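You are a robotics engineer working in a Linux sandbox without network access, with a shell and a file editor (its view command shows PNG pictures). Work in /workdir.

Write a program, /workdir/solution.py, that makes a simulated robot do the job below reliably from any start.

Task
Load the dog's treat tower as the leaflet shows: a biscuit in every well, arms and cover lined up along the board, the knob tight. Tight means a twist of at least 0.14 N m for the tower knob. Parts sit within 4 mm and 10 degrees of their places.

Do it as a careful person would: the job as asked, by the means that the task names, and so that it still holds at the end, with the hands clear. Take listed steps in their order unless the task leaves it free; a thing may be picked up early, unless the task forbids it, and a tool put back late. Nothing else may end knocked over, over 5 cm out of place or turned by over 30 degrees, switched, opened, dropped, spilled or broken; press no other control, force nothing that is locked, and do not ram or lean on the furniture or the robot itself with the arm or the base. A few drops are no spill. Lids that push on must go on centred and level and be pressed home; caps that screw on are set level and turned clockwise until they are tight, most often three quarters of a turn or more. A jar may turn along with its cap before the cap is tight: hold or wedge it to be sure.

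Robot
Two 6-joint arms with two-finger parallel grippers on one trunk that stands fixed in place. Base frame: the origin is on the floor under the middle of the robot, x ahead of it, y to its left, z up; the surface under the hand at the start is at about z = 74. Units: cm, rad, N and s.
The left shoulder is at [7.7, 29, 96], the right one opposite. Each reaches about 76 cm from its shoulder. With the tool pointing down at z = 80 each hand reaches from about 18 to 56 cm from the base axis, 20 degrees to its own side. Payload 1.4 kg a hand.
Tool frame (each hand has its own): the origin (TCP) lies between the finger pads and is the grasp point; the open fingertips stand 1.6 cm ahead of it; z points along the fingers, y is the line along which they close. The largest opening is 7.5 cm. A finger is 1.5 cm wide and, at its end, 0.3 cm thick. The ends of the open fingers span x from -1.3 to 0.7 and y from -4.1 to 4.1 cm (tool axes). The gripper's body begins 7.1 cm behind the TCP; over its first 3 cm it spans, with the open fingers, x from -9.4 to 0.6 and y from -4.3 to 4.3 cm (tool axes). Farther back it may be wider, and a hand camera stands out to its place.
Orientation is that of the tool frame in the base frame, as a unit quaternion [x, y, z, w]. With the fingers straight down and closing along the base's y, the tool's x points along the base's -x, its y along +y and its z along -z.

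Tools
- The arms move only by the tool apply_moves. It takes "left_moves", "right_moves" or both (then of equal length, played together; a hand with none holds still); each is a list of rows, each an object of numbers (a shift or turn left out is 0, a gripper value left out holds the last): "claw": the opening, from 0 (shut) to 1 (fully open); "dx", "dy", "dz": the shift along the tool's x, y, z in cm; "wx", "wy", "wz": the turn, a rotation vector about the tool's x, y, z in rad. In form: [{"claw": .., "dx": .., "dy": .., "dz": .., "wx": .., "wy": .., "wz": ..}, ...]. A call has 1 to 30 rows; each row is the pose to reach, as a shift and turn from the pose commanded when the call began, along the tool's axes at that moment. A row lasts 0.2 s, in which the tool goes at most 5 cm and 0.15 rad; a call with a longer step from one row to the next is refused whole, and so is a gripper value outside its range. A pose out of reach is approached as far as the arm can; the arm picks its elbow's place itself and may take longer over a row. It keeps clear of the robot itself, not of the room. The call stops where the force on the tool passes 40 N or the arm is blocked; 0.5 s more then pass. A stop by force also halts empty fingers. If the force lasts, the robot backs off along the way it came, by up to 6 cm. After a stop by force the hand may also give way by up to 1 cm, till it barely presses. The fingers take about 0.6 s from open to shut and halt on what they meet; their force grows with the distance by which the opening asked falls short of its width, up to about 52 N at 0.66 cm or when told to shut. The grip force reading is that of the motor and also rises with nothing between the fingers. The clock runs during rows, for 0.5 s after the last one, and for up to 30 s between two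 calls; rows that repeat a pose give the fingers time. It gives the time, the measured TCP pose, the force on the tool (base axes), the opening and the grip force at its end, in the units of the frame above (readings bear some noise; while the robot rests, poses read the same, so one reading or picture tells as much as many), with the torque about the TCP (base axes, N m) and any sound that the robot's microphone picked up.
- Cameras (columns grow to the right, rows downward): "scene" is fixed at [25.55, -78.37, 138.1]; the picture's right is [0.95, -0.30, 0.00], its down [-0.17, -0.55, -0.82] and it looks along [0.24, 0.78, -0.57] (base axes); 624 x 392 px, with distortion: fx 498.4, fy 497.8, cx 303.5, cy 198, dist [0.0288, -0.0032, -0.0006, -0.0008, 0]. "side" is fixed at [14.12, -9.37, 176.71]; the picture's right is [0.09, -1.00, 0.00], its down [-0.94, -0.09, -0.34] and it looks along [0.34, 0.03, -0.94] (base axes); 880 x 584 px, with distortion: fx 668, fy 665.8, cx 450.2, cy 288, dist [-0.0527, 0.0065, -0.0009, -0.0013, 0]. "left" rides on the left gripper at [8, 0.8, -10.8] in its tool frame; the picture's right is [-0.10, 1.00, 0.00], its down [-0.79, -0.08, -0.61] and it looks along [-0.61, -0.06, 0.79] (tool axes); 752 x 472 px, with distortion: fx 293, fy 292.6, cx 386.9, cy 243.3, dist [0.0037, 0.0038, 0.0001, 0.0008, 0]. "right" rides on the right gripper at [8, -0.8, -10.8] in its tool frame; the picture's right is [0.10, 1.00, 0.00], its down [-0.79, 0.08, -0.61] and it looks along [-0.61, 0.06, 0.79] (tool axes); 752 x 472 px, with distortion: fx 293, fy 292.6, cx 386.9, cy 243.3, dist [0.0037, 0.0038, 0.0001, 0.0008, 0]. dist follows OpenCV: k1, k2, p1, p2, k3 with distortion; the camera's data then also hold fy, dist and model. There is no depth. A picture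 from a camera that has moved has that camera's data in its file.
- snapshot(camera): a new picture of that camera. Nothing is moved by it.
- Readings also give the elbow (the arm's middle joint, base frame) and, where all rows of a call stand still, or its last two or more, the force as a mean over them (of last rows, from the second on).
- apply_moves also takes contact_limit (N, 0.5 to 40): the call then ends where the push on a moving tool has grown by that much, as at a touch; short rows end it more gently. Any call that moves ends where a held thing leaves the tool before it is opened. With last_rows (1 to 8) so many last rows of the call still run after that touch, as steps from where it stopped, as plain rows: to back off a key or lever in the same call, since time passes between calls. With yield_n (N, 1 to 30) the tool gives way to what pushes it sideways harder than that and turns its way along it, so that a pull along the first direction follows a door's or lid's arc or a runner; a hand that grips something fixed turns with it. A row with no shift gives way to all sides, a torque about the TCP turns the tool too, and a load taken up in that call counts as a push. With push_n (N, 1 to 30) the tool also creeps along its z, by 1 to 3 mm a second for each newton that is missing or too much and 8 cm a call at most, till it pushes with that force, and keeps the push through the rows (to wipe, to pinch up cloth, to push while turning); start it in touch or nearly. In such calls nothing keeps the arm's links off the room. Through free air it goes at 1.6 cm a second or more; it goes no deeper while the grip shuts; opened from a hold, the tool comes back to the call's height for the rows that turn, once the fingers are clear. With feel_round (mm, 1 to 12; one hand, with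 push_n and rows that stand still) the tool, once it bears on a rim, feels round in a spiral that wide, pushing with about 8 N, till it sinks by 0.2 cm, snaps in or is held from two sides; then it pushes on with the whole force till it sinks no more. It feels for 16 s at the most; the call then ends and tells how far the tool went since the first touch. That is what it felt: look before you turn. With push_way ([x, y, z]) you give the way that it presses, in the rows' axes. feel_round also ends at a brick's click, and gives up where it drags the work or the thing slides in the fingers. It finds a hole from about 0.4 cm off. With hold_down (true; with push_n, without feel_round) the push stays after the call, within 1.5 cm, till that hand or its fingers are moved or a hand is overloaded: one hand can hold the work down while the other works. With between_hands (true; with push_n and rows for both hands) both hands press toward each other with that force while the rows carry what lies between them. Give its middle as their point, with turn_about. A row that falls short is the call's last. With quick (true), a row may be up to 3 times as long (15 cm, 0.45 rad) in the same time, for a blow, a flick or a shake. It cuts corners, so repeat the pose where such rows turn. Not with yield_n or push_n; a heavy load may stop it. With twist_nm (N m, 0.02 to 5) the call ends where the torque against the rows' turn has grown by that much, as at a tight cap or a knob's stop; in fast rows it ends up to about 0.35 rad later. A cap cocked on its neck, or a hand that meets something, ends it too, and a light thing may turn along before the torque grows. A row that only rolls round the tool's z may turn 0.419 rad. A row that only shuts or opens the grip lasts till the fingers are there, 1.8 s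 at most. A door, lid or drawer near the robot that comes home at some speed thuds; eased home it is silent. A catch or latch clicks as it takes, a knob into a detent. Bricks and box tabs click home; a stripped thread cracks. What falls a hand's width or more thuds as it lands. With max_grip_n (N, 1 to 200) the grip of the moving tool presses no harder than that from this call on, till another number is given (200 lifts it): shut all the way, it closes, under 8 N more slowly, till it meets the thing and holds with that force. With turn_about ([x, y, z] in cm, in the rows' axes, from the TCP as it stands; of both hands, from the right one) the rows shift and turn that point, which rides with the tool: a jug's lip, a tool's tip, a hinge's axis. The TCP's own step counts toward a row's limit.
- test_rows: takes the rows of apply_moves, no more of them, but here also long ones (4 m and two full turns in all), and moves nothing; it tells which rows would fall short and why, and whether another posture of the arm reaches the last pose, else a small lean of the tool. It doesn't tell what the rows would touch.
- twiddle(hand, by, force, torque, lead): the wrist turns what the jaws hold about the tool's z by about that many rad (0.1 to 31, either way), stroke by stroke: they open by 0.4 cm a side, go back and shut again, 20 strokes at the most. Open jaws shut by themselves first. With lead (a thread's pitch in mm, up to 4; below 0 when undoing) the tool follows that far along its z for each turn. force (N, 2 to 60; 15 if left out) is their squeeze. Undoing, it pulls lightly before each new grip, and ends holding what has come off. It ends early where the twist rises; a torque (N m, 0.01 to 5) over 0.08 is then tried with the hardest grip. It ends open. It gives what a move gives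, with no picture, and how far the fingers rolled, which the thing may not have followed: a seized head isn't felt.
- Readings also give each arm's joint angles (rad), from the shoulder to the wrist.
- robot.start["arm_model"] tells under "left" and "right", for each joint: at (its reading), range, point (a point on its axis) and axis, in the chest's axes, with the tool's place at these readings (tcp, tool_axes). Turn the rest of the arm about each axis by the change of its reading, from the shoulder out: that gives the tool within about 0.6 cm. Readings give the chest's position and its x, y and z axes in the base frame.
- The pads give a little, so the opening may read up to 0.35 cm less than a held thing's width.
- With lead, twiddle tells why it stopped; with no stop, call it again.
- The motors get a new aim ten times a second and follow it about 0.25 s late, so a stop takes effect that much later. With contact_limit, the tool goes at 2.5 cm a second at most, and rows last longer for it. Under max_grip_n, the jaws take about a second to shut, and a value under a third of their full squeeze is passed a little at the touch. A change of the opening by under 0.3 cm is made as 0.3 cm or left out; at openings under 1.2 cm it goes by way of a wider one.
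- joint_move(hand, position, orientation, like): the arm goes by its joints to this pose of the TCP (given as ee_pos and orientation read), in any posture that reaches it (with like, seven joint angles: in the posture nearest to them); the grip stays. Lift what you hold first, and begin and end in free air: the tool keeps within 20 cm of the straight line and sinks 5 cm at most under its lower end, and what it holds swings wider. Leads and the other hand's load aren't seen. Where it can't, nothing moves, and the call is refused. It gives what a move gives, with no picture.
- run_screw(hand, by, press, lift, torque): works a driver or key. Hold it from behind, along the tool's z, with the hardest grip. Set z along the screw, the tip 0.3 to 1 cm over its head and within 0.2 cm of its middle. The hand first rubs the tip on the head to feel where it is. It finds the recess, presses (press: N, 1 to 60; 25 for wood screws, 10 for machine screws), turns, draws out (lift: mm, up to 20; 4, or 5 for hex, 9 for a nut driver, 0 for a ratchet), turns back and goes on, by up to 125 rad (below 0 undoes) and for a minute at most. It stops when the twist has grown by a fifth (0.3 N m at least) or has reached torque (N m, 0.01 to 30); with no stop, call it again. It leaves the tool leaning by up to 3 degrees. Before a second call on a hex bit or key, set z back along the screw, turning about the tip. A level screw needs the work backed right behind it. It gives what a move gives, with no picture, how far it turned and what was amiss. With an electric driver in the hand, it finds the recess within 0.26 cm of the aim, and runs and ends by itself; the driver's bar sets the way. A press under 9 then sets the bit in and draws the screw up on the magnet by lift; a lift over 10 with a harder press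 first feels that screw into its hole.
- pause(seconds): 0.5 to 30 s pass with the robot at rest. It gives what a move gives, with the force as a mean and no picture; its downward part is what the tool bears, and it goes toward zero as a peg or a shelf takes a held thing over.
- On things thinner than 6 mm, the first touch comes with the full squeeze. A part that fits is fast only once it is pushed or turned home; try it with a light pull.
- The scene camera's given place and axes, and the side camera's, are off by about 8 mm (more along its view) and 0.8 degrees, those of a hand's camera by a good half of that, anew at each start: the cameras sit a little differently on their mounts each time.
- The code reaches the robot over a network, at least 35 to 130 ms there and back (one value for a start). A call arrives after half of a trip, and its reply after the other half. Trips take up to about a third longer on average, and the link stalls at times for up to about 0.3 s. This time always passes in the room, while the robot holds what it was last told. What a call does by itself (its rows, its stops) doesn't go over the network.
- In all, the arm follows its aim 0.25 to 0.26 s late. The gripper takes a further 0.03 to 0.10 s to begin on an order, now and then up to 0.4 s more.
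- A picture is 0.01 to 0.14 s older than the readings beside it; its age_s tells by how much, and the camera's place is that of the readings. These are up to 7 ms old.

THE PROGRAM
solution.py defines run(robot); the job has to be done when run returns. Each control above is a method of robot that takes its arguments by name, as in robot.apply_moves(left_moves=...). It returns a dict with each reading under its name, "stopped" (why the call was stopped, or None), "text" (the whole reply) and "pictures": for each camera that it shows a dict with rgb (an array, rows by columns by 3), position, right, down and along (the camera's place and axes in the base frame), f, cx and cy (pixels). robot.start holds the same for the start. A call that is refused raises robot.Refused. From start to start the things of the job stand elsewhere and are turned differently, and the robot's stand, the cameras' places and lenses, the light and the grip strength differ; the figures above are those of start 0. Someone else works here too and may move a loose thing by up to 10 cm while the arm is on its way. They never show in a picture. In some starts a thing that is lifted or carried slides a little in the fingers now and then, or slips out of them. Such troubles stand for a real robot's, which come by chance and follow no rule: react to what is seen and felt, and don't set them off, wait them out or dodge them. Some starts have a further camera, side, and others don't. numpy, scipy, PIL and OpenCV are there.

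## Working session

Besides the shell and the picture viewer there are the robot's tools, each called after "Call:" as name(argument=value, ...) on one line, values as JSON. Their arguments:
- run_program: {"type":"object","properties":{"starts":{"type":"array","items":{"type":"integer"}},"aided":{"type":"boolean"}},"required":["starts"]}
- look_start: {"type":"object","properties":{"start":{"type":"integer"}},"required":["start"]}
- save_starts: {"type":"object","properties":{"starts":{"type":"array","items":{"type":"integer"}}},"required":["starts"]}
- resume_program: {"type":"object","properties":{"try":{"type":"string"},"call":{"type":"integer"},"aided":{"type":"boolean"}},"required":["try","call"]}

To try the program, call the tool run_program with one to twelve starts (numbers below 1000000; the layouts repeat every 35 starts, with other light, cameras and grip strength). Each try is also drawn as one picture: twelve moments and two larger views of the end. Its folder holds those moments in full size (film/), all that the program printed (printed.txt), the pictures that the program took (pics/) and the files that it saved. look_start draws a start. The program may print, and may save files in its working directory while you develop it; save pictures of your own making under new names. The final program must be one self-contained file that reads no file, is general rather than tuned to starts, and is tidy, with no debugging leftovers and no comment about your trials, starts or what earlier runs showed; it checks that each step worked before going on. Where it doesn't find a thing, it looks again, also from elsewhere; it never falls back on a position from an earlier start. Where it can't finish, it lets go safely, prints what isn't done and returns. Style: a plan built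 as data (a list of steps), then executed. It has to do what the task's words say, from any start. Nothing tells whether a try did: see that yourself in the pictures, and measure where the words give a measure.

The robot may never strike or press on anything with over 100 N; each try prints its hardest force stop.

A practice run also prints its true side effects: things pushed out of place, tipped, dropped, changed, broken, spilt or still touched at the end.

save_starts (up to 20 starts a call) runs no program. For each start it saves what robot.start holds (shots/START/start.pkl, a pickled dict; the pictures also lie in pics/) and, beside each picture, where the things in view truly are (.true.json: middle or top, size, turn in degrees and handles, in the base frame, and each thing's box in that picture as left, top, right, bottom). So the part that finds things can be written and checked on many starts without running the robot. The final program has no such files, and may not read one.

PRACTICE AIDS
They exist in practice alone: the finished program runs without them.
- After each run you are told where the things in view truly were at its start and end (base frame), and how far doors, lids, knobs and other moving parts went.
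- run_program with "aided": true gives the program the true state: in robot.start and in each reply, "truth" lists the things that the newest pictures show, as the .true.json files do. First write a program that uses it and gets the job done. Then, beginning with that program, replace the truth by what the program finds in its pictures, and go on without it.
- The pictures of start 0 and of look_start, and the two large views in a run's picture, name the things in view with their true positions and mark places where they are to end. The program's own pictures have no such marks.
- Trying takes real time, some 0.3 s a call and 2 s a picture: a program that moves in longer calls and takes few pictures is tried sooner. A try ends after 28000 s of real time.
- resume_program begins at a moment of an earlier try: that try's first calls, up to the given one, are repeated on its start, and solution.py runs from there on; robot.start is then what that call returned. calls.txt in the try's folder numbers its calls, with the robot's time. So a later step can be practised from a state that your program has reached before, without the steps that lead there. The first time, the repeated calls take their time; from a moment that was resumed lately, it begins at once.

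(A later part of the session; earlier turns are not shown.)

```bash
cd /workdir && cat src/f_scene.py
```

```text
# ---------------------------------------------------------------- the scene
# Places for the left hand (the right one mirrors them): x, y, z, heading and tilt in degrees, opening.
PARK = (32, 36, 100, 0, 10, FULL_GAP)
LOOKOUTS = [(38, 14, 101, -20, 5, 0.0), (46, 10, 99, -25, 18, FULL_GAP), (52, 17, 94, -30, 36, 3.0),
            (49, 34, 99, 0, 18, 0.0), PARK]
LYING = np.array([1, 1, 0, 0, 0, 0.08])
HAND_DOUBT = np.array([0.3, 0.3, 0.3, 0.007, 0.007, 0.007])
OFFSET_DOUBT = np.repeat([0.006, 0.05], 3)
HAND_MISSES = [(x, y, z) for x in (-1.2, 0, 1.2) for y in (-1.0, 0, 1.0) for z in (-0.7, 0)]
PLAIN = 0.27  # the share of its outline that has to fit for a thing to count as seen
SYMMETRY = {"board": 2, "arm": 2, "cover": 2, "biscuit": 24, "knob": 24}


def station(hand, place):
    x, y, z, yaw, tilt, _ = place
    return tool_pose((x, y * hand.sign, z), np.radians(yaw) * hand.sign, np.radians(tilt))


class Thing(Body):
    """A part of the job. Its parent is the tool that holds it or the part it sits on; on the table it has none."""

    def __init__(self, name, kind, colour):
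        super().__init__(name, pose(), SHAPES[kind], colour)
        self.kind, self.known, self.laid = kind, False, self.local

    @property
    def held(self):
        return self.parent is not None and self.parent.name == "tool"

    def lay(self, T, parent=None):
        self.parent, self.known = parent, True
        self.local = self.laid = T if parent is None else inverse(parent.pose) @ T

    def lose(self):
        """Notes that it is gone from its place, and has to be looked for."""
        self.local, self.parent, self.known = flat(*self.place[:2], TABLE, yaw_of(self.pose)), None, False

    def face(self, yaw):
        """Renames its axes, so that x points as nearly to a heading as its symmetry allows."""
        off = yaw - yaw_of(self.pose)
        self.local = self.local @ flat(0, 0, 0, off - wrap(off, 2 * np.pi / SYMMETRY[self.kind]))

    def leeway(self):
        """How far a picture may correct its pose. The board is held firmest, as the hands go by it."""
        if self.parent is None:
            shift = 0.12 if self.kind == "board" else 0.25
            return np.array([shift, shift, 0, 0, 0, 0.03 * self.shape.long])
        if self.kind == "biscuit":
            return np.array([0.1, 0.2, 0.4, 0, 0, 0] if self.held else [0.3, 0.3, 0.2, 0, 0, 0])
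        if self.held:
            return np.array([0.5, 0.2, 0.4, 0.02, 0.09, 0.02])
        return np.array([0, 0, 0.1 * (self.kind == "knob"), 0, 0, 0.08])

    def guesses(self):
        """Where else it may be, after a slide in the fingers or a turn on the post."""
        if not self.shape.long:
            return [self.local @ pose(UP * z) for z in (-0.5, -1.0) if self.held]
        if self.held:
            return [self.local @ pose((x, 0, z), turn([0, pitch, 0])) for x in (-1, 0, 1) for z in (0, -0.6)
                    for pitch in (-0.3, -0.15, 0, 0.15, 0.3)]
        return [self.local @ flat(0, 0, 0, yaw) for yaw in TURNS[:18]]


class Shot(View):
    """A hand's picture that keeps its own copy of the hand, so that the hand may move on."""

    def __init__(self, hand, picture):
        self.hand, self.picture, self.links, self.gap = hand, picture, hand.links, hand.gap
        self.tool = Body("tool", hand.tool.pose)
        super().__init__(picture, Body("camera", hand.camera.local, parent=self.tool), gripper(self.tool, hand.gap))

    def reset(self):
        self.tool.local, self.camera.local = self.hand.modelled(self.links), self.hand.camera.local


def fit_mount(hand, shots):
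    """Finds from the fingers' outlines where the camera sits on the hand."""
    camera = Body("camera", pose())
    tool = Body("tool", inverse(hand.mount), parent=camera)
    views = [View(shot.picture, camera, gripper(tool, shot.gap)) for shot in shots]
    fit({view: view.blockers[:2] for view in views}, {tool: np.repeat([0.5, 0.006], 3)}, reach=18)
    hand.camera.local = inverse(tool.local)


def fit_offsets(hands, board, seen):
    """Finds the joints' offsets from tool poses seen relative to the board; returns the board's pose."""
    def misses(x):
        for hand, offset in zip(hands, x[3:].reshape(2, 6)):
            hand.adjust(offset)
        rows = [twist(shot.hand.modelled(shot.links), flat(x[0], x[1], TABLE, x[2]) @ T) for shot, T in seen.items()]
        return np.r_[(np.array(rows) / np.repeat([0.2, 0.006], 3)).ravel(), x[3:] / np.tile(OFFSET_DOUBT, 2)]

    start = np.r_[board.place[:2], yaw_of(board.pose), hands[0].offset, hands[1].offset]
    most = np.r_[np.full(3, np.inf), 4 * np.tile(OFFSET_DOUBT, 2)]
    x = least_squares(misses, start, bounds=(-most, most), loss="soft_l1", x_scale=np.r_[1, 1, np.full(13, 0.02)]).x
    misses(x)
    return flat(x[0], x[1], TABLE, x[2])


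class Scene:
    """The hands and the things of the job, as the hand cameras have seen them."""

    def __init__(self, robot):
        self.robot = robot
        self.hands = [Hand(robot, "left"), Hand(robot, "right")]
        self.board = Thing("board", "board", "wood")
        self.post = Body("post", pose(), SHAPES["post"], "steel", self.board)
        self.parts = {name: Thing(name, kind, colour) for name, kind, colour in (
            ("blue arm", "arm", "blue"), ("yellow arm", "arm", "yellow"), ("green arm", "arm", "green"),
            ("cover", "cover", "white"), ("knob", "knob", "red"))}
        self.biscuits = [Thing("biscuit", "biscuit", "biscuit") for _ in range(6)]
        self.things = [self.board, *self.parts.values(), *self.biscuits]

    def bodies(self, *without):
        """What is known to be on the table or in a hand, but for some things and all that sits on them."""
        known = [thing for thing in self.things if thing.known and not set(without) & set(thing.chain())]
        return known + [self.post] * (self.board in known)

    def stack(self):
        """The arms and the cover that are on the post."""
        return [part for part in self.parts.values() if part.parent is self.board and part.shape.long]

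    def tower(self):
        return [self.board, self.post, *self.stack()]

    def top(self):
        """The height of the stack's top above the table."""
        return BOARD_H + sum(part.shape.height for part in self.stack())

    def in_well(self, arm, end):
        return next((b for b in self.biscuits if b.parent is arm and b.local[0, 3] * end > 0), None)

    def board_in(self, shot):
        """The tool's pose relative to the board, if the shot shows the board well."""
        board = Thing("board", "board", "wood")
        shown = {shot: [board, Body("post", pose(), SHAPES["post"], "steel", board)]}
        shot.reset()
        spots = [T for T, _ in sightings(shot, board, [], 2)]
        for T in [self.board.pose] * self.board.known + [T @ flat(0, 0, 0, yaw) for yaw in TURNS[:18:3] for T in spots]:
            shot.reset()
            board.lay(T)
            for _ in range(4):
                fit(shown, {board: LYING * 2, shot.tool: HAND_DOUBT * 6}, reach=18)
            if board.support > 0.5 and board.seen > 40:
                if not self.board.known:
                    self.board.lay(board.pose)
                board.face(yaw_of(self.board.pose))
                return inverse(board.pose) @ shot.tool.pose
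        return None

    def calibrate(self, shots):
        """Finds the cameras' mounts, the joints' offsets and all things; says whether the shots agree."""
        for thing in self.things:
            thing.known = False
        for hand in self.hands:
            fit_mount(hand, [shot for shot in shots if shot.hand is hand])
        for _ in range(2):
            seen = {shot: T for shot in shots if (T := self.board_in(shot)) is not None}
            if len({shot.hand for shot in seen}) < 2:
                return False
            self.board.lay(fit_offsets(self.hands, self.board, seen))
        for shot in shots:
            shot.reset()
        self.refine(shots, self.things, reach=14)
        self.locate(self.things[1:], shots)
        edges = self.refine(shots, self.things, HAND_DOUBT * 3, reach=14)
        if any(e.misses(2.0)[2].sum() < 0.45 * e.weight.sum() for e in edges if e.body is self.board and e.weight.sum() > 30):
            return False
        back = inverse(self.board.pose)
        change = fit_offsets(self.hands, self.board, {shot: back @ shot.tool.pose for shot in shots}) @ back
        for thing in self.things:
            thing.local = change @ thing.local
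        return True

    def seats(self, thing):
        """The poses on the tower, each with its parent, into which a thing may have fallen from where it was lost."""
        if thing.kind == "biscuit":
            seats = [(arm.pose @ flat(end * WELL_AT, 0, ARM_H - WELL_DEPTH), arm) for arm in self.stack()[-1:]
                     for end in (1, -1) if not self.in_well(arm, end)]
        elif thing.kind == "knob":
            seats = [(self.board.pose @ flat(0, 0, STUD_TOP - 0.3), self.board)]
        else:
            seats = [(flat(*self.board.place[:2], TABLE + self.top(), yaw_of(thing.pose) + aside), self.board)
                     for aside in (0, -0.2, 0.2)]
        return [(T, parent) for T, parent in seats if self.board.known and length(twist(T, thing.pose)[:2]) < 3]

    def spots(self, thing, views, count):
        """The likeliest poses of a loose thing: on the table or, if it was lost above them, on the board or the stack."""
        others = self.bodies()
        found = [s for view in views for s in sightings(view, thing, others, count)]
        if clearance(thing.place, [self.board]) < 0:
            for floor in [self.board, *self.stack()[-1:]]:
                height = floor.place[2] + floor.shape.height
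                beside = [body for body in others if body.place[2] + body.shape.height > height + 0.1]
                found += [(T, score) for view in views for T, score in sightings(view, thing, beside, count, height)
                          if clearance(T[:3, 3] - 0.3 * UP, [floor]) < 0]
        spots = []
        for T, _ in sorted(found, key=lambda s: -s[1]):
            if all(length(twist(T, other) * (1, 1, 1, 8, 8, 8)) > 1.2 for other in spots):
                spots.append(T)
        return spots[:count + 8]

    def bears_out(self, thing, T, parent, views):
        """Whether the views show a thing at or near a pose; if so, it is known to be there."""
        was = thing.local
        thing.lay(T, parent)
        thing.face(yaw_of(was))
        shown = [body for body in self.bodies() if thing in body.chain()]
        fit({view: shown for view in views}, {thing: thing.leeway() if parent else LYING}, self.bodies(), reach=14)
        if thing.support < 0.45 or thing.seen < 4 or not parent and clearance(thing.place + UP, self.bodies(thing)) < 0.8:
            thing.local, thing.parent, thing.known = was, None, False
        return thing.known

    def locate(self, things, views, within=np.inf):
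        """Searches the views for things that are missing, within a distance of where each was."""
        for thing in things:
            thing.known = False
        for thing in things:
            any(self.bears_out(thing, T, parent, views) for T, parent in self.seats(thing))
        for colour in dict.fromkeys(thing.colour for thing in things if not thing.known):
            wanted = [thing for thing in things if thing.colour == colour and not thing.known]
            for T in self.spots(wanted[0], views, len(wanted) + 2):
                if wanted and length(twist(T, wanted[0].pose)[:2]) < within and self.bears_out(wanted[0], T, None, views):
                    wanted.pop(0)

    def refine(self, views, aimed_at=(), doubt=HAND_DOUBT, reach=17):
        """Fits the hands and the known things. Only what the views are aimed at, and bear out, keeps its new pose."""
        before = {thing: thing.local for thing in self.things if thing.known}
        doubts = {view.camera.parent: doubt for view in views} | {thing: thing.leeway() for thing in before}
        edges = fit({view: self.bodies() for view in views}, doubts, reach=reach)
        if merit(self.tower()) > self.board.support:
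            self.board.support, self.board.seen = merit(self.tower()), sum(body.seen for body in self.tower())
        for thing, local in before.items():
            if thing.support < PLAIN or thing.seen < 4 or not set(aimed_at) & set(thing.chain()):
                thing.local = local
        return edges

    def reconsider(self, view, wanted, node, doubt, guesses, bodies):
        """Where some bodies fit badly, tries other poses for a hand or a thing, and keeps one that is clearly better."""
        if merit(bodies) < 0.42:
            best, most = node.local, merit(bodies) + 0.13
            for node.local in guesses:
                fit({view: bodies}, {node: doubt}, self.bodies())
                if merit(bodies) > most and sum(body.seen for body in bodies) > 8:
                    best, most = node.local, merit(bodies)
            node.local = best
            self.refine([view], wanted)

    def look(self, hand, *wanted):
        """Corrects a hand and the wanted things from a picture, and searches it for what has been moved."""
        view, start, held = View(hand.picture(), hand.camera, gripper(hand.tool, hand.gap)), hand.tool.local, hand.held
        if held in self.biscuits:
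            held.local = held.laid
        self.refine([view], wanted)
        if held in wanted:
            self.reconsider(view, wanted, held, held.leeway(), held.guesses(), [held])
        if self.board in wanted:
            guesses = [shifted(start, miss) for miss in HAND_MISSES]
            self.reconsider(view, wanted, hand.tool, HAND_DOUBT, guesses, self.bodies(hand.tool))
        odd = [thing for thing in self.things[1:] if thing.parent is None and (
            thing in wanted and not (thing.known and thing.support > 0.5)
            or thing.known and thing.seen > 12 and thing.support < 0.2)]
        if odd:
            hand.tool.local = start if set(odd) & set(wanted) else hand.tool.local
            for thing in odd:
                local, support = thing.local, thing.support * thing.known
                self.locate([thing], [view], within=13.0)
                if support > max(PLAIN, thing.support * thing.known - 0.05):
                    thing.lay(local)
            self.refine([view], wanted)
        for part in self.stack():
            if part in wanted and self.board.known and part.seen > 8:
                self.reconsider(view, wanted, part, part.leeway(), part.guesses(), [part])
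        hand.fix = twist(hand.modelled(), hand.tool.pose)
        for thing in wanted:
            felt = thing is held and thing.kind == "biscuit" and hand.squeeze > 0.6
            if not thing.known or thing.support < PLAIN and not felt:
                thing.known = thing.parent is not None and not thing.held
                raise Trouble(f"the {thing.name} isn't where it was")
```

```bash
cd /workdir && sed -n 1,75p runs/046_start6/log.txt | cut -c1-230
```

```text
   0     0 STEP survey
  25    36  offsets [-0.1  0.1  0.1 -0.3  0.   2.9] [ 0.1 -0.   0.2  0.5  2.  -0.3] known 12
  25    36 STEP thread blue arm
  25    36  take blue arm right tilt 51 [ 63.99 -11.5   74.  ]
  27    64  look 1 r d[-0.   0.  -0.2 -0.1 -0.2 -0.1] blue  0.73/107 0.1s
  29    67  look 2 r d[-0.1 -0.1 -0.   0.1  0.2  0.3] blue  0.69/47 0.1s
  36    76   gap 3.96 50.1
  38    82  look 3 r d[-0.2 -0.1 -0.6 -0.2  0.2  0.3] board 0.95/51 blue  0.85/46 est[ 7.11  5.39 18.61] true[ 7.2   5.58 18.8 ] yaw -59.1/-59 tilt 1.0/1 0.1s
  40    85  look 4 r d[-0.1  0.   0.1  0.1 -0.1  0.1] board 0.94/66 blue  0.86/46 est[ 0.16 -0.1  16.98] true[ 0.2 -0.2 17.1] yaw -59.8/-60 tilt 0.6/1 0.1s
  43    89  look 5 r d[-0.  -0.   0.  -0.1 -0.1  0. ] board 0.91/82 blue  0.87/46 est[ 0.01  0.04 14.96] true[-0.  -0.1 15.1] yaw -59.8/-61 tilt 0.3/0 0.1s
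  51   100  look 6 r d[ 0.   0.  -0.   0.2  0.2  0.1] board 0.91/83 blue  0.86/45 est[ 0.03  0.04 12.6 ] true[-0.  -0.1 12.7] yaw -59.9/-61 tilt 0.3/0 0.1s
  55   105  look 7 r d[ 0.  -0.1  0.  -0.1 -0.  -0.1] board 0.92/79 blue  0.87/46 est[-0.02 -0.11 13.24] true[-0.  -0.2 13.3] yaw -60.0/-61 tilt 0.4/1 0.1s
  57   107  look 8 r d[ 0.   0.   0.2  0.2 -0.1  0. ] board 0.93/82 blue  0.86/46 est[-0.01 -0.03 12.78] true[-0.1 -0.1 12.9] yaw -59.6/-61 tilt 0.2/0 0.1s
  57   107   SITS NOT blue arm 0.25 [ 0.01 -0.02 -0.07] [-1.6, -0.7, 1.4]
  65   118  look 9 r d[ 0.  -0.1 -0.2 -0.2 -0.  -0. ] board 0.92/82 blue  0.86/45 est[-0.04 -0.07 12.88] true[-0.1 -0.2 13. ] yaw -60.2/-62 tilt 0.3/0 0.1s
  72   127  look 10 r d[-0.1  0.1  0.   0.1  0.1  0. ] board 0.92/79 blue  0.87/46 est[ 0.18  0.01 13.18] true[ 0.1 -0.1 13.3] yaw -59.4/-61 tilt 0.5/1 0.1s
  75   130  look 11 r d[ 0.  -0.   0.  -0.1 -0.1 -0. ] board 0.93/80 blue  0.85/46 est[-0.01 -0.06 13.17] true[-0.1 -0.2 13.2] yaw -59.9/-61 tilt 0.2/0 0.1s
  77   132  look 12 r d[ 0.   0.   0.2  0.2 -0.1  0. ] board 0.92/81 blue  0.84/46 est[ 0.04 -0.03 12.77] true[-0.1 -0.2 12.9] yaw -59.6/-61 tilt 0.1/0 0.1s
  77   132   SITS NOT blue arm 0.25 [ 0.04  0.02 -0.08] [-1.6, -1.1, 0.5]
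  82   138  look 13 r d[-0.  -0.1 -0.2 -0.3  0.1 -0. ] board 0.92/81 blue  0.87/46 est[-0.   -0.07 13.01] true[-0.1 -0.2 13.1] yaw -59.7/-61 tilt 0.2/0 0.1s
  89   147  look 14 r d[ 0.  0. -0.  0.  0.  0.] board 0.92/82 blue  0.86/46 est[ 0.05 -0.13 12.94] true[-0.01 -0.3  13.  ] yaw -59.9/-62 tilt 0.5/1 0.1s
  93   152  look 15 r d[-0.  0. -0. -0. -0. -0.] board 0.92/81 blue  0.86/45 est[ 0.07 -0.14 13.18] true[-0.01 -0.3  13.3 ] yaw -59.9/-62 tilt 0.7/1 0.1s
  95   154  look 16 r d[ 0.   0.   0.2  0.1 -0.1  0. ] board 0.92/82 blue  0.86/45 est[ 0.04 -0.05 12.82] true[-0.1 -0.2 12.9] yaw -59.7/-62 tilt 0.4/0 0.1s
  95   154   SITS NOT blue arm 0.25 [ 0.07  0.02 -0.03] [-1.6, 0.5, 1.9]
 103   165  look 17 r d[-0.  -0.  -0.2  0.1  0.1  0.1] board 0.93/82 blue  0.87/46 est[-0.05  0.18 12.85] true[-0.2  0.  13. ] yaw -59.4/-61 tilt 0.5/0 0.1s
 105   166  look 18 r d[ 0.  -0.1  0.  -0.2 -0.1 -0.1] board 0.92/81 blue  0.85/46 est[-0.15  0.06 13.22] true[-0.3  -0.09 13.3 ] yaw -59.8/-62 tilt 0.1/0 0.1s
 107   168  look 19 r d[ 0.  -0.   0.   0.1 -0.  -0. ] board 0.92/81 blue  0.85/46 est[-0.09  0.1  13.22] true[-0.2  0.  13.3] yaw -59.9/-62 tilt 0.5/0 0.1s
 109   170  look 20 r d[-0.   0.1  0.2  0.2 -0.1  0. ] board 0.92/83 blue  0.86/46 est[-0.06  0.1  12.83] true[-0.2  0.  12.9] yaw -59.8/-62 tilt 0.5/0 0.1s
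 109   170   SITS NOT blue arm 0.25 [-0.13  0.01 -0.02] [-3.8, -2.1, 0.6]
 114   177  look 21 r d[-0.1 -0.  -0.2 -0.3  0.1  0.1] board 0.91/81 blue  0.85/46 est[ 0.1   0.07 12.97] true[-0.  -0.1 13.1] yaw -59.0/-61 tilt 0.3/0 0.1s
 116   178  look 22 r d[ 0.   0.   0.2  0.2 -0.2  0. ] board 0.92/82 blue  0.86/46 est[ 0.08  0.14 12.7 ] true[ 0.   0.  12.8] yaw -58.9/-61 tilt 0.3/0 0.1s
 116   178   SITS NOT blue arm 0.25 [-0.08  0.15 -0.15] [-0.5, -0.9, 1.3]
 120   184  look 23 r d[-0.  -0.1 -0.2 -0.   0.3 -0. ] board 0.92/83 blue  0.86/46 est[-0.16 -0.02 12.97] true[-0.3  -0.19 13.1 ] yaw -60.3/-62 tilt 0.3/0 0.1s
 127   192  look 24 r d[ 0.  -0.   0.  -0.  -0.  -0.1] board 0.91/82 blue  0.87/46 est[-0.16 -0.07 12.99] true[-0.3  -0.19 13.1 ] yaw -60.1/-62 tilt 0.4/1 0.1s
 129   194  look 25 r d[ 0.   0.   0.2  0.1 -0.1 -0. ] board 0.92/82 blue  0.86/46 est[-0.16 -0.07 12.97] true[-0.3  -0.19 13.1 ] yaw -60.1/-62 tilt 0.3/0 0.1s
 129   194   SITS NOT blue arm 0.25 [-0.01 -0.18  0.12] [-3.7, -1.0, 0.6]
 137   205  look 26 r d[-0.1  0.  -0.2 -0.3 -0.   0. ] board 0.92/80 blue  0.86/46 est[ 0.12 -0.15 13.14] true[-0.01 -0.3  13.2 ] yaw -59.5/-61 tilt 1.0/1 0.1s
 144   214  look 27 r d[-0.  -0.   0.  -0.1  0.  -0.1] board 0.92/80 blue  0.87/46 est[ 0.08 -0.22 13.22] true[-0.01 -0.4  13.3 ] yaw -59.9/-61 tilt 1.1/1 0.1s
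 146   216  look 28 r d[ 0.   0.1  0.2  0.3 -0.1  0.1] board 0.92/81 blue  0.87/46 est[ 0.12 -0.14 12.92] true[-0.01 -0.3  13.  ] yaw -59.7/-61 tilt 0.8/1 0.1s
 146   216   SITS NOT blue arm 0.25 [0.2  0.04 0.07] [-6.7, -4.5, 2.5]
 150   221  look 29 r d[ 0.1 -0.2 -0.3 -0.1  0.1 -0.1] board 0.92/82 blue  0.85/46 est[-0.3   0.13 13.2 ] true[-0.4   0.01 13.3 ] yaw -60.4/-62 tilt 0.2/0 0.1s
 152   223  look 30 r d[-0.  0.  0.  0.  0. -0.] board 0.92/81 blue  0.85/46 est[-0.12  0.23 13.19] true[-0.2  0.1 13.3] yaw -59.6/-61 tilt 0.5/0 0.1s
 154   225  look 31 r d[ 0.   0.   0.2  0.1 -0.1  0. ] board 0.91/82 blue  0.87/46 est[-0.1   0.25 12.9 ] true[-0.2  0.1 13. ] yaw -59.5/-61 tilt 0.7/0 0.1s
 154   225   SITS NOT blue arm 0.25 [-0.28  0.05  0.05] [-2.4, -1.5, 2.0]
 155   227 TROUBLE the blue arm doesn't go onto the post
 157   230  look 32 r d[-0.4 -0.3 -0.6 -0.2 -0.1  0.1] board 0.95/59 blue  0.85/46 est[ 6.61  6.13 17.13] true[ 6.6   5.89 17.3 ] yaw -49.5/-51 tilt 0.5/0 0.1s
 159   234  look 33 r d[0.1 0.1 0.1 0.  0.2 0. ] board 0.94/69 blue  0.85/46 est[-0.06  0.06 16.49] true[-0.1 -0.1 16.6] yaw -50.1/-51 tilt 0.7/1 0.1s
 167   245  look 34 r d[-0.   0.   0.  -0.   0.1  0. ] board 0.90/72 blue  0.85/46 est[ 0.02 -0.04 15.07] true[-0.01 -0.3  15.2 ] yaw -49.8/-51 tilt 0.1/0 0.1s
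 175   256  look 35 r d[-0.1  0.1  0.   0.1  0.2  0.1] board 0.91/74 blue  0.82/46 est[ 0.1  -0.06 13.51] true[ 0.09 -0.3  13.6 ] yaw -49.9/-51 tilt 0.7/1 0.1s
 177   257  look 36 r d[ 0.   0.   0.3  0.1 -0.2  0. ] board 0.91/73 blue  0.84/46 est[ 0.05  0.07 12.77] true[-0.  -0.1 12.8] yaw -49.8/-51 tilt 1.4/1 0.1s
 177   257   SITS NOT blue arm 0.25 [-0.04  0.1  -0.08] [-5.4, -3.1, 1.0]
 186   270  look 37 r d[ 0.1 -0.1 -0.2 -0.3 -0.  -0.1] board 0.90/74 blue  0.85/46 est[-0.07 -0.23 13.04] true[-0.11 -0.5  13.1 ] yaw -50.3/-52 tilt 0.2/0 0.1s
 191   276  look 38 r d[ 0.   0.  -0.   0.1 -0.  -0. ] board 0.91/73 blue  0.83/46 est[ 0.07 -0.09 13.34] true[-0.01 -0.3  13.4 ] yaw -49.8/-51 tilt 0.3/0 0.1s
 193   278  look 39 r d[-0.  -0.   0.2  0.1 -0.1 -0. ] board 0.92/73 blue  0.83/46 est[-0.01  0.06 12.8 ] true[-0.  -0.2 12.8] yaw -49.8/-51 tilt 0.8/1 0.1s
 193   278   SITS NOT blue arm 0.25 [-0.07  0.04 -0.05] [-0.9, 0.6, 1.8]
 201   289  look 40 r d[-0.   0.  -0.3 -0.1  0.1  0. ] board 0.91/74 blue  0.84/46 est[ 0.21 -0.24 13.21] true[ 0.19 -0.5  13.3 ] yaw -49.8/-51 tilt 0.5/1 0.1s
 203   291  look 41 r d[ 0. -0.  0.  0. -0. -0.] board 0.91/73 blue  0.84/46 est[ 0.15 -0.19 13.15] true[ 0.09 -0.4  13.2 ] yaw -49.7/-51 tilt 0.4/1 0.1s
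 205   293  look 42 r d[ 0.   0.   0.2  0.1 -0.1  0. ] board 0.92/73 blue  0.84/46 est[ 0.12 -0.13 12.94] true[ 0.09 -0.3  13.  ] yaw -49.7/-51 tilt 0.2/0 0.1s
 205   293   SITS NOT blue arm 0.25 [0.18 0.02 0.09] [-2.9, -2.0, 1.4]
 211   301  look 43 r d[-0.1 -0.  -0.2 -0.2  0.2  0.1] board 0.91/74 blue  0.86/46 est[-0.1   0.17 13.05] true[-0.1  0.  13.1] yaw -49.6/-51 tilt 0.4/0 0.1s
 218   310  look 44 r d[0.  0.  0.  0.1 0.  0. ] board 0.92/73 blue  0.84/46 est[ 0.04 -0.02 13.32] true[-0.  -0.2 13.4] yaw -49.6/-51 tilt 0.3/0 0.1s
 224   318  look 45 r d[ 0.  -0.1  0.  -0.1 -0.  -0.1] board 0.91/74 blue  0.83/46 est[-0.11  0.05 13.21] true[-0.1 -0.2 13.3] yaw -49.8/-51 tilt 0.1/0 0.1s
 226   320  look 46 r d[-0.   0.   0.2  0.3 -0.   0.1] board 0.91/74 blue  0.86/46 est[-0.02  0.21 11.79] true[ 0.   0.  11.8] yaw -49.6/-51 tilt 1.2/1 0.1s
 226   320   SITS blue arm 0.25 [-0.2   0.13 -1.06] [-3.7, -2.1, -0.9]
 229   325  look 47 r d[-0.1  0.  -0.1 -0.3 -0.1  0.1] board 0.70/83 blue  0.87/44 est[-0.01  0.18  5.81] true[-0.  -0.1  5.8] yaw -49.9/-51 tilt 0.5/0 0.1s
 229   325   SITS blue arm -0.9 [-0.15  0.1   0.01] [-1.0, -0.5, -0.9]
 229   325  slid in 62 calls [ 0.18  0.03 -0.01  0.51  0.01 -0.13] [-1.0, -0.5, -0.9]
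 232   328  look 48 r d[ 0.2  0.1 -0.1  0.3  0.2  0.1] board 0.92/60 blue  0.63/61 yaw -49.8/-51 0.1s
 232   328 STEP line_up 3.0
 232   328  sweep push right [-50.   0.  40.]
 234   333  look 49 r d[-0.2 -0.4 -0.3 -0.4  0.1 -0.2] board 0.92/121 blue  0.65/98 yaw -51.7/-51 0.1s
 238   340  look 50 r d[-0.1  0.1  0.1  0.1  0.3  0. ] board 0.89/113 blue  0.76/124 yaw -5.7/-5 0.1s
 238   340  sweep gather 1 left [174. 180.  40.]
 241   352  look 51 l d[-0.   0.   0.  -0.   0.4 -0.1] board 0.74/92 blue  0.62/90 yaw -4.5/-5 0.1s
 246   360  look 52 l d[ 0.   0.1 -0.1 -0.  -0.2  0.1] board 0.54/94 0.1s
```

```bash
cd /workdir && cat src/e_hand.py
```

```text
# ---------------------------------------------------------------- motion
# For each joint: stiffness (N cm/rad), half the band in which friction holds it, how far it sags,
# half its backlash, and the scatter of a small step (rad).
STIFFNESS = np.array([8000, 8000, 8000, 1000, 1000, 1000.0])
FRICTION = np.array([0.007, 0.027, 0.015, 0.017, 0.014, 0.014])
SAG = np.array([0, 0.006, 0.003, 0.0015, 0.001, 0])
BACKLASH = np.array([0.001, 0, 0, 0, 0.0025, 0.0015])
SCATTER = np.array([0.0012, 0.004, 0.005, 0.003, 0.0015, 0.0015])


class Trouble(Exception):
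    """A step didn't go as planned."""


def between(a, b, shift=4.0, angle=0.12):
    """Poses on the straight way from a to b, no more than so far apart."""
    step = twist(a, b)
    n = max(1, int(np.ceil(max(length(step[:3]) / shift, length(step[3:]) / angle))))
    return [twisted(a, step * (i + 1) / n) for i in range(n)]


def eased(a, b, shift=4.0, angle=0.12):
    """The same way, slowing down toward its end."""
    step = twist(a, b)
    n = int(np.ceil(1.5 * max(length(step[:3]) / shift, length(step[3:]) / angle))) + 2
    t = (np.arange(n) + 1) / n
    return [twisted(a, step * k) for k in t * t * (3 - 2 * t)]


def gripper(tool, gap):
    """The two fingers and the palm."""
    fingers = [Body("finger", pose((0, s * gap / 2, 0)), FINGERS[s], "dark", tool) for s in (-1, 1)]
    return fingers + [Body("palm", pose(), PALM, None, tool)]


class Hand:
    """One arm: where its tool truly is, and moves that allow for its soft, sticking joints."""

    def __init__(self, robot, side):
        self.robot, self.side, self.sign = robot, side, 1 if side == "left" else -1
        self.chain = Chain(robot.start, side)
        self.base = self.chain.points[0] * (1, 1, 0)
        self.offset, self.shift, self.fix = np.zeros(6), np.zeros(3), np.zeros(6)
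        self.lead = {1: FRICTION - SAG, -1: -FRICTION - SAG}
        self.links = self.chain.rest
        self.held = None
        self.tool = Body("tool", pose())
        self.mount = inverse(self.reading(robot.start)) @ camera_pose(robot.start["pictures"][side])
        self.camera = Body("camera", self.mount, parent=self.tool)
        self.read(robot.start)
        self.home, self.aim, self.adrift = self.motors, self.chain.forward(self.motors), True

    def reading(self, reply):
        return pose(reply[self.side + "_ee_pos"], Rotation.from_quat(reply[self.side + "_orientation"]).as_matrix())

    def read(self, reply):
        """Takes over the readings; the tool's place refines the coarse joint angles."""
        q = np.array(reply[self.side + "_joint angles"])[self.chain.moving]
        T, J = self.chain.jacobian(q)
        weighed = J.T * np.repeat([1 / 0.02, 1 / 0.0015], 3) ** 2
        self.motors = q + np.linalg.solve(weighed @ J + np.eye(6) / 0.0008 ** 2, weighed @ twist(T, self.reading(reply)))
        self.links = np.clip(self.links, self.motors - BACKLASH, self.motors + BACKLASH)
        self.gap, self.squeeze = reply[self.side + "_finger_gap"], reply[self.side + "_grip_force"]
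        self.torque = reply[self.side + "_wrist_torque"]
        self.tool.local = twisted(self.modelled(), self.fix)

    def adjust(self, offset):
        """Sets the joints' offsets. Those of the wrist leave the tool's place at the start as it was read."""
        turned = self.chain.forward(self.home + offset * (0, 0, 0, 1, 1, 1))
        self.offset, self.shift = offset, twist(turned, self.chain.forward(self.home))[:3]
        self.forget()

    def forget(self):
        """Drops the correction from the last picture, which holds only nearby."""
        self.fix = np.zeros(6)
        self.tool.local = self.modelled()

    def modelled(self, links=None):
        return shifted(self.chain.forward((self.links if links is None else links) + self.offset), self.shift)

    def angles(self, T):
        return self.chain.solve(shifted(twisted(T, -self.fix), -self.shift)) - self.offset

    def room(self, T):
        return self.chain.room(self.angles(T))

    def outward(self, p):
        return np.arctan2(p[1] - self.base[1], p[0] - self.base[0])

    def picture(self):
        return self.robot.snapshot(camera=self.side)["pictures"][self.side]

    def bend(self, q, force=(0, 0, 0)):
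        """How far the aim must lead the joints to bear what is held, and to push with a force."""
        T, J = self.chain.jacobian(q)
        wrench = np.r_[force, 0, 0, 0.0]
        if self.held:
            lift = UP * self.held.shape.weight
            wrench += np.r_[lift, cross(T[:3, :3] @ self.held.local[:3, 3], lift)]
        return J.T @ wrench / STIFFNESS

    def centred(self, q):
        """The aim at which friction holds the motors at q most surely."""
        return q + (self.lead[1] + self.lead[-1]) / 2 + self.bend(q)

    def synchronise(self):
        """In free air, makes the commanded pose known again by commanding the present one."""
        aim = self.chain.forward(self.centred(self.motors))
        reply = self.robot.joint_move(hand=self.side, position=aim[:3, 3].tolist(),
                                      orientation=Rotation.from_matrix(aim[:3, :3]).as_quat().tolist())
        self.aim, self.adrift = aim, False
        self.read(reply)

    def send(self, aims, gap=None):
        """Commands joint angles, a row each, and with them an opening."""
        rows, last = [], self.aim
        for q in aims:
            T = self.chain.forward(np.clip(q, self.chain.low, self.chain.high))
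            rows += between(last, T, 4.8, 0.14)
            last = T
        for first in range(0, len(rows), 30):
            moves = []
            for T in rows[first:first + 30]:
                step = inverse(self.aim) @ T
                numbers = np.r_[step[:3, 3], turn_vector(step[:3, :3])].tolist()
                moves.append(dict(zip(("dx", "dy", "dz", "wx", "wy", "wz"), numbers)))
                if gap is not None:
                    moves[-1]["claw"] = gap / FULL_GAP
            if not self.command(moves, T):
                raise Trouble(f"the {self.side} hand fell short")

    def command(self, moves, aim):
        """Plays rows that end at an aim; says whether that was within reach."""
        reply = self.robot.apply_moves(**{self.side + "_moves": moves})
        self.aim = self.reading(reply) if reply["stopped"] else aim
        self.read(reply)
        if self.held and "left the tool" in (reply["stopped"] or ""):
            self.lose()
        if short := "out of reach" in reply["text"]:
            self.aim, self.adrift = self.chain.forward(self.centred(self.motors)), True
        if reply["stopped"]:
            raise Trouble(reply["stopped"])
        return not short

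    def lose(self):
        self.held.lose()
        self.held = None

    def aims(self, path, force=(0, 0, 0)):
        """Aims that lead each joint along a path by its friction and its backlash."""
        trail, slack, out = self.links, self.motors - self.links, []
        for q in path:
            trail = np.clip(trail, q - 0.002, q + 0.002)
            way = np.where(np.abs(q - trail) > 0.001, np.sign(q - trail), 0)
            slack = np.where(way, way * BACKLASH, slack)
            lead = (self.lead[1] * (1 + way) + self.lead[-1] * (1 - way)) / 2
            out.append(q + slack + lead + self.bend(q, force))
        return out, way, q + slack

    def run(self, path, gap=None, free=True):
        """Follows a path of joint angles; in free air, learns each joint's lead from where it stops."""
        before = self.motors
        aims, way, motors = self.aims(path)
        aims += [aims[-1], self.centred(motors)]
        self.links = path[-1]
        self.send(aims, gap)
        if free and not self.adrift:
            short = np.clip(motors - self.motors, -0.012, 0.012)
            rate = np.where(np.abs(motors - before) > 0.015, 0.4, 0.15)
            for s in (1, -1):
                self.lead[s] = self.lead[s] + short * rate * np.where(way == s, 1, 0.3 * np.abs(way))

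    def follow(self, poses, gap=None, free=True):
        path = [self.angles(T) for T in poses]
        if min(self.chain.room(q) for q in path) < min(-0.04, self.chain.room(self.links) - 0.02):
            raise Trouble(f"the {self.side} hand doesn't reach that far")
        self.run(path, gap, free)

    def move(self, target, gap=None, free=True, pace=4.0):
        self.follow(eased(self.tool.pose, target, pace), gap, free)

    def settle(self, target, across=0.1, height=0.2, angle=0.025, body=None, tries=6):
        """Small steps, by the joints that make them best, till the tool or what it holds is at a pose."""
        body = body or self.tool
        allowed = np.array([across, across, height, angle, angle, 1.5 * angle])
        for attempt in range(tries + 1):
            miss = twist(body.pose, target) / allowed
            if max(length(miss[:2]), abs(miss[2]), length(miss[3:5]), abs(miss[5])) < 1:
                return True
            if attempt < tries:
                T, J = self.chain.jacobian(self.links + self.offset)
                J[:3] += np.cross(J[3:].T, body.place - self.tool.place).T
                self.run([self.links + surest_step(J / allowed[:, None], miss)] * 2)
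        return False

    def dip(self, depth):
        """Goes down, or up, by the shoulder alone: that keeps the tool from straying, and presses only lightly."""
        slope = self.chain.jacobian(self.links + self.offset)[1][2, 1]
        path = [self.links - np.eye(6)[1] * k * depth / slope for k in (0.25, 0.5, 0.75, 1, 1)]
        aims = self.aims(path, -UP * (depth > 0))[0]
        self.links = path[-1]
        self.send(aims)

    def grip(self, gap):
        """Opens or shuts the fingers where they are."""
        for _ in range(3):
            before = self.gap
            self.command([{"claw": gap / FULL_GAP}], self.aim)
            if abs(self.gap - gap) < 0.15 or abs(self.gap - before) < 0.05:
                break

    def grip_lightly(self, width):
        """Holds a brittle thing with a few newtons.

        Asked for less than the thing's width, the gripper may squeeze fully. So it is asked for the smallest
        change that it doesn't leave out; it makes that as 0.3 cm, which ends just inside the width.
        """
        self.grip(width + 0.17)
        start = self.gap
        for change in (0.2, 0.22):
            self.grip(start - change)
            if self.gap < start - 0.1:
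                break


def surest_step(J, miss):
    """The joint steps that leave the least miss, counting the scatter of each joint that is moved."""
    best, least = None, np.inf
    for choice in range(1, 64):
        moved = (choice >> np.arange(6)) & 1 > 0
        step = np.zeros(6)
        step[moved] = np.linalg.solve(J[:, moved].T @ J[:, moved] + 100 * np.eye(moved.sum()), J[:, moved].T @ miss)
        left = length(miss - J @ step) ** 2 + ((J * SCATTER)[:, moved] ** 2).sum()
        if left < least and np.abs(step[moved]).min() > 0.0012:
            best, least = step, left
    return np.zeros(6) if best is None else best
```

```bash
cd /workdir && grep -n "def slide_down" -A32 src_old5/h_skills.py; grep -h "slid in" runs/04[0-2]_start*/log.txt runs/03[5-9]_start*/log.txt | awk '{print $5}' | sort -n | uniq -c; grep -h "slid in" runs/046_start*/log.txt | awk '{print $5}' | sort -n | uniq -c
```

```text
231:def slide_down(hand, T):
232-    """Lowers the held part along the post to a pose; where it catches, it is swept to and fro till it goes on."""
233-    part, sweeps, centre = hand.held, list(SWEEPS), T
234-
235-    def at(z, ahead=0.0, aside=0.0):
236-        return hand_for(hand, centre @ pose((ahead, aside, z - T[2, 3])))
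237-
238-    shoulder = TABLE + POST_H
239-    while (z := part.place[2]) > T[2, 3] + 0.4:
240-        aim = max(T[2, 3] - 0.5, min(z, shoulder) - (1.0 if z > shoulder - 1.2 else 3.0))
241-        hand.move(at(aim), free=False, pace=1.2)
242-        if shoulder - 3.0 < part.place[2] < shoulder - 0.5:
243-            centre = shifted(centre, (part.place - centre[:3, 3]) * (0.6, 0.6, 0))
244-        if part.place[2] > min(z, shoulder) - 0.3 and part.place[2] > T[2, 3] + 0.4:
245-            if not sweeps:
246-                raise Trouble(f"the {part.name} sticks on the post")
247-            drift = np.linspace(*sweeps.pop(0), 17)
248-            hand.follow([at(aim, x, y) for x, y in zip(drift, 0.6 * np.sin(np.arange(17) * np.pi / 4))], free=False)
249-
250-
251-def thread(scene, name):
252-    """Slides an arm or the cover down the post."""
253-    part = scene.parts[name]
254-    seat = scene.top()
255-    release = max(seat, STUD_TOP - UNDER_PALM)
256-    goal = Goal(scene.board, STUD_TOP + 1.0 - release,
257-                [(0.5 * abs(wrap(yaw, np.pi)), flat(0, 0, release, yaw)) for yaw in TURNS])
258-    hand = scene.hands[0]
259-    if part.parent is not scene.board:
260-        hand = fetch(scene, part, goal)
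261-        T = goal.pose(bring(scene, hand, goal, 0.12))
262-        slide_down(hand, T)
263-        let_go(hand, shifted(T, UP * (seat - release)), scene.board)
      4 1
      3 2
      7 3
     14 4
      9 5
      1 6
      1 7
      1 8
      3 9
      2 10
      1 11
      1 13
      1 15
      2 6
      1 7
      4 8
      1 9
      1 10
      3 11
      2 12
      1 13
      2 14
      2 17
      1 18
      1 19
      1 21
      1 23
      2 26
      1 29
      1 48
      1 62
      1 73
      1 85
      1 93
      1 115
```

```bash
cd /workdir && for s in 12 2 21 31; do echo == $s; grep -B1 -E "SITS( NOT)? (blue arm|yellow arm|green arm|cover) 0.25" runs/046_start$s/log.txt | grep -v "^--" | paste - - | sed -E 's/ +/ /g; s/d\[[^]]*\]//; s/board [0-9.\/]+//; s/0.1s//' | cut -c1-200; done
```

```text
== 12
 61 105 look 9 r   blue 0.63/77 est[ 0.07 -0.03 12.74] true[ 0.1 0.1 12.8] yaw -59.6/-60 tilt 0.3/0 	 61 105 SITS NOT blue arm 0.25 [ 0.05 0.05 -0.11] [-5.0, -2.8, 1.0]
 79 126 look 13 r   blue 0.63/77 est[ 0.04 -0.03 12.61] true[-0. 0.1 12.6] yaw -59.4/-61 tilt 0.7/1 	 79 126 SITS NOT blue arm 0.25 [ 0.03 0.03 -0.24] [-3.1, -2.1, 0.3]
 96 146 look 16 r   blue 0.62/77 est[ 0.19 -0.09 12.89] true[ 0.2 -0.1 12.9] yaw -59.1/-60 tilt 0.1/0 	 96 146 SITS NOT blue arm 0.25 [0.18 0.12 0.04] [-0.7, -0.5, 1.4]
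 102 153 look 18 r   blue 0.62/77 est[ 0.01 0.04 12.7 ] true[-0.1 0.1 12.8] yaw -59.5/-61 tilt 0.5/0 	 102 153 SITS NOT blue arm 0.25 [-0.04 0.04 -0.15] [-2.5, -1.3, 0.3]
 112 163 look 21 r   blue 0.62/76 est[ 0.11 0.03 12.32] true[-0. 0.1 12.4] yaw -59.5/-62 tilt 0.6/1 	 112 163 SITS blue arm 0.25 [ 0.01 0.11 -0.53] [-0.1, 1.1, 0.8]
 239 360 look 51 l   yello 0.64/56 est[ 0.04 0.08 12.77] true[-0.1 0.2 12.9] yaw 60.4/60 tilt 0.2/1 	 239 360 SITS NOT yellow arm 0.25 [-0.09 -0.01 -0.08] [-1.4, 1.3, 0.2]
 254 377 look 54 l   yello 0.63/56 est[ 0.01 0.03 12.74] true[-0.1 0.2 12.8] yaw 60.2/59 tilt 0.1/1 	 254 377 SITS NOT yellow arm 0.25 [-0.03 -0. -0.11] [-2.8, 2.0, 1.3]
 293 423 look 60 l   yello 0.60/56 est[-0.05 -0.19 12.79] true[-0.2 -0. 12.9] yaw 60.7/59 tilt 1.6/1 	 293 423 SITS NOT yellow arm 0.25 [ 0.15 0.06 -0.06] [-4.1, 3.2, 2.7]
 310 443 look 63 l   yello 0.62/56 est[ 0.18 0.03 12.78] true[-0. 0.2 12.9] yaw 61.3/60 tilt 0.9/0 	 310 443 SITS NOT yellow arm 0.25 [-0.13 0.15 -0.07] [-0.1, 0.4, 1.3]
 327 463 look 66 l   yello 0.61/56 est[ 0.21 -0.09 12.02] true[-0. 0.1 12.2] yaw 60.4/58 tilt 1.2/0 	 327 463 SITS yellow arm 0.25 [-0.05 0.23 -0.83] [-2.0, 0.5, 0.8]
 441 643 look 94 r   green 0.63/81 est[-0.07 0. 12.28] true[-0. 0.1 12.3] yaw -60.0/-60 tilt 1.2/1 	 441 643 SITS green arm 0.25 [-0.06 -0.05 -0.57] [-1.4, -1.3, 0.0]
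 609 936 look 126 l   cover 0.67/66 est[ 0.08 0.07 12.31] true[-0. 0.1 12.3] yaw 59.9/61 tilt 0.7/0 	 609 936 SITS NOT cover 0.25 [-0.1 0.03 -0.04] [-0.1, 0.8, 1.3]
 621 949 look 129 l   cover 0.67/66 est[ 0.04 0.06 12.26] true[-0. 0.1 12.3] yaw 59.6/61 tilt 0.7/0 	 621 949 SITS NOT cover 0.25 [-0.08 0. -0.09] [-0.1, 0.4, 1.6]
 627 955 look 131 l   cover 0.73/63 est[-0.01 0.04 11.91] true[-0. 0.1 11.9] yaw 59.2/61 tilt 0.8/0 	 627 955 SITS cover 0.25 [-0.04 -0.03 -0.44] [0.2, 0.5, 0.7]
== 2
 48 92 look 8 r   blue 0.54/93 est[ 0.04 -0.01 12.82] true[ 0.2 0. 12.9] yaw -30.3/-30 tilt 0.7/0 	 48 92 SITS NOT blue arm 0.25 [ 0.03 0.03 -0.03] [-0.2, 0.0, 3.4]
 53 97 look 10 r   blue 0.53/93 est[ 0.01 0.04 12.82] true[ 0.2 0. 12.9] yaw -30.4/-30 tilt 0.8/0 	 53 97 SITS NOT blue arm 0.25 [-0.02 0.05 -0.03] [-1.6, -0.9, 2.1]
 60 104 look 13 r   blue 0.53/92 est[ 0.08 -0.05 12.84] true[ 0.3 -0.09 12.9 ] yaw -30.4/-30 tilt 0.6/0 	 60 104 SITS NOT blue arm 0.25 [ 0.08 0. -0.01] [-2.6, -1.7, 2.4]
 69 114 look 15 r   blue 0.53/92 est[-0.08 0.05 12.73] true[ 0.1 0. 12.8] yaw -29.6/-29 tilt 0.6/0 	 69 114 SITS NOT blue arm 0.25 [-0.09 0.02 -0.12] [-2.1, -0.9, 2.5]
 86 135 look 18 r   blue 0.53/92 est[ 0.06 0.13 12.89] true[ 0.3 0.11 13. ] yaw -30.1/-30 tilt 0.8/0 	 86 135 SITS NOT blue arm 0.25 [-0.01 0.16 0.04] [-2.8, -0.6, 2.8]
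 101 151 look 22 r   blue 0.53/93 est[-0.05 -0.1 12.77] true[ 0.1 -0.1 12.9] yaw -30.9/-31 tilt 0.7/0 	 101 151 SITS NOT blue arm 0.25 [ 0. -0.1 -0.08] [-2.7, -1.0, 3.2]
 118 172 look 25 r   blue 0.54/92 est[ 0.27 -0.09 12.99] true[ 0.5 -0.09 13.1 ] yaw -29.6/-29 tilt 0.2/1 	 118 172 SITS NOT blue arm 0.25 [0.28 0.06 0.14] [-1.6, -0.4, 2.2]
 131 187 look 28 r   blue 0.51/92 est[-0.18 0.02 12.33] true[ 0. 0. 12.4] yaw -30.3/-30 tilt 0.5/0 	 131 187 SITS blue arm 0.25 [-0.18 -0.07 -0.52] [-0.2, 0.0, 1.1]
 233 346 look 54 l   yello 0.66/55 est[ 0.15 0.05 12.08] true[ 0.1 0. 12. ] yaw 51.1/50 tilt 0.4/0 	 233 346 SITS yellow arm 0.25 [-0.14 0.09 -0.77] [-3.5, 1.9, 0.0]
 329 504 look 81 r   green 0.53/106 est[-0.1 0.1 12.11] true[-0. 0.1 12.2] yaw -39.9/-40 tilt 0.8/1 	 329 504 SITS green arm 0.25 [-0.15 0.03 -0.74] [-0.2, -0.7, 1.1]
 460 731 look 112 r   cover 0.79/76 est[-0.02 0.06 11.48] true[ 0. 0. 11.5] yaw -59.6/-60 tilt 0.5/0 	 460 731 SITS cover 0.25 [-0.07 0.01 -0.87] [-2.6, 0.2, -0.8]
== 21
 71 115 look 11 r   blue 0.64/67 est[ 0.03 -0.07 12.81] true[ 0.21 0.08 12.9 ] yaw -59.5/-60 tilt 0.9/1 	 71 115 SITS NOT blue arm 0.25 [ 0.06 0. -0.04] [-3.6, -1.9, 2.4]
 95 144 look 15 r   blue 0.64/67 est[-0.06 -0.08 12.71] true[ 0.11 0.09 12.8 ] yaw -59.4/-60 tilt 0.9/1 	 95 144 SITS NOT blue arm 0.25 [ 0.02 -0.09 -0.14] [-0.3, -1.7, 1.9]
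 111 163 look 18 r   blue 0.63/67 est[ 0.08 -0.12 12.92] true[ 0.3 -0.03 13. ] yaw -59.5/-60 tilt 0.8/0 	 111 163 SITS NOT blue arm 0.25 [0.13 0.02 0.07] [-4.1, -0.7, 1.9]
 124 177 look 21 r   blue 0.64/67 est[-0.11 -0.04 12.76] true[ 0.12 0.19 12.8 ] yaw -59.8/-61 tilt 0.6/0 	 124 177 SITS NOT blue arm 0.25 [-0.03 -0.11 -0.09] [-1.4, -1.6, 2.3]
 135 190 look 24 r   blue 0.63/67 est[ 0.19 0.03 13.03] true[ 0.43 0.26 13.1 ] yaw -59.3/-60 tilt 0.5/1 	 135 190 SITS NOT blue arm 0.25 [0.07 0.19 0.18] [-2.1, -0.5, 1.7]
 141 196 look 26 r   blue 0.63/67 est[-0.14 -0.09 12.69] true[ 0.11 0.09 12.8 ] yaw -60.0/-61 tilt 0.5/1 	 141 196 SITS NOT blue arm 0.25 [ 0. -0.17 -0.16] [-1.8, -0.6, 2.1]
 158 216 look 29 r   blue 0.63/66 est[ 0.14 -0.26 13.03] true[ 0.4 -0.04 13.1 ] yaw -60.0/-61 tilt 0.4/1 	 158 216 SITS NOT blue arm 0.25 [ 0.31 -0.01 0.18] [-2.0, -0.9, 3.1]
 164 223 look 31 r   blue 0.63/66 est[-0.04 0.05 12.87] true[ 0.23 0.28 12.9 ] yaw -59.8/-61 tilt 0.3/1 	 164 223 SITS NOT blue arm 0.25 [-0.06 -0.02 0.02] [-0.7, -1.3, 2.1]
 193 258 look 39 r   blue 0.63/66 est[-0.12 0.06 11.98] true[ 0.11 0.09 12. ] yaw -50.2/-50 tilt 1.3/1 	 193 258 SITS blue arm 0.25 [-0.14 -0.05 -0.87] [-1.8, -0.9, 0.8]
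 302 456 look 66 r   yello 0.70/93 est[ 0.03 0.09 12.74] true[ 0.11 0.09 12.8 ] yaw -70.3/-71 tilt 0.0/0 	 302 456 SITS NOT yellow arm 0.25 [-0.08 0.06 -0.11] [-2.6, -2.3, -0.2]
 312 468 look 68 r   yello 0.69/93 est[-0.08 0.06 12.69] true[ 0.01 0.1 12.8 ] yaw -70.5/-71 tilt 0.4/1 	 312 468 SITS NOT yellow arm 0.25 [-0.09 -0.06 -0.16] [-1.7, -0.5, 0.8]
 322 479 look 70 r   yello 0.69/93 est[ 0.07 -0.06 12.78] true[ 0.2 -0.02 12.9 ] yaw -70.2/-71 tilt 0.4/1 	 322 479 SITS NOT yellow arm 0.25 [ 0.09 0.04 -0.07] [-7.2, -3.2, 1.2]
 336 495 look 73 r   yello 0.70/93 est[-0.04 0.13 12.74] true[ 0.12 0.19 12.8 ] yaw -70.1/-71 tilt 0.3/1 	 336 495 SITS NOT yellow arm 0.25 [-0.14 0. -0.11] [-2.4, -0.6, 0.0]
 365 530 look 78 r   yello 0.70/93 est[ 0.11 0.12 12.83] true[ 0.22 0.18 12.9 ] yaw -69.6/-70 tilt 0.1/0 	 365 530 SITS NOT yellow arm 0.25 [-0.07 0.14 -0.02] [-3.6, -2.2, 1.0]
 374 540 look 80 r   yello 0.69/93 est[-0.06 0.05 12.36] true[ 0.11 0.09 12.5 ] yaw -70.6/-71 tilt 0.7/1 	 374 540 SITS yellow arm 0.25 [-0.08 -0.04 -0.49] [-0.5, -0.8, 0.3]
 467 690 look 106 r   green 0.58/94 est[-0.03 -0.02 11.87] true[ 0.01 0.1 11.9 ] yaw -70.1/-71 tilt 0.4/0 	 467 690 SITS green arm 0.25 [-0. -0.03 -0.98] [-2.8, -1.4, 0.5]
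 602 926 look 137 r   cover 0.79/88 est[-0.02 0.02 11.78] true[ 0.01 0.1 11.8 ] yaw -70.2/-71 tilt 0.2/0 	 602 926 SITS cover 0.25 [-0.03 -0.01 -0.57] [-0.2, 0.2, 1.2]
== 31
 78 143 look 11 r   blue 0.60/79 est[ 0.14 -0.02 11.98] true[ 0. 0. 12.1] yaw 0.2/1 tilt 1.3/1 	 78 143 SITS blue arm 0.25 [ 0.12 -0.01 -0.87] [-2.7, -0.5, 0.0]
 181 327 look 37 l   yello 0.50/103 est[-0.03 0.06 12.71] true[-0.13 0.06 12.8 ] yaw 40.4/41 tilt 0.3/1 	 181 327 SITS NOT yellow arm 0.25 [-0.02 -0.06 -0.14] [-3.0, 1.7, 1.5]
 195 344 look 40 l   yello 0.50/103 est[-0.02 0.06 12.71] true[-0.13 0.06 12.8 ] yaw 40.9/41 tilt 0.1/0 	 195 344 SITS NOT yellow arm 0.25 [-0.03 -0.06 -0.14] [-1.2, 2.1, 1.8]
 205 356 look 42 l   yello 0.50/103 est[-0.17 0.04 12.89] true[-0.22 0.02 13. ] yaw 39.7/40 tilt 0.5/1 	 205 356 SITS NOT yellow arm 0.25 [ 0.11 -0.14 0.04] [-1.2, 1.7, 1.9]
 215 367 look 45 l   yello 0.50/103 est[-0.01 0.07 11.9 ] true[-0.04 0.09 12. ] yaw 40.5/41 tilt 0.6/0 	 215 367 SITS yellow arm 0.25 [-0.05 -0.07 -0.95] [-2.7, 0.6, -0.2]
 337 564 look 76 r   green 0.56/104 est[-0.08 0.09 12.39] true[-0.04 0.09 12.5 ] yaw -30.3/-30 tilt 1.2/1 	 337 564 SITS green arm 0.25 [-0.14 0.04 -0.46] [-0.7, -0.4, 0.4]
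 444 740 look 103 l   cover 0.87/79 est[ 0.01 0. 11.68] true[-0.04 0.09 11.6 ] yaw 70.3/71 tilt 0.5/1 	 444 740 SITS cover 0.25 [-0.01 0.01 -0.67] [-0.5, 0.7, 0.8]
```

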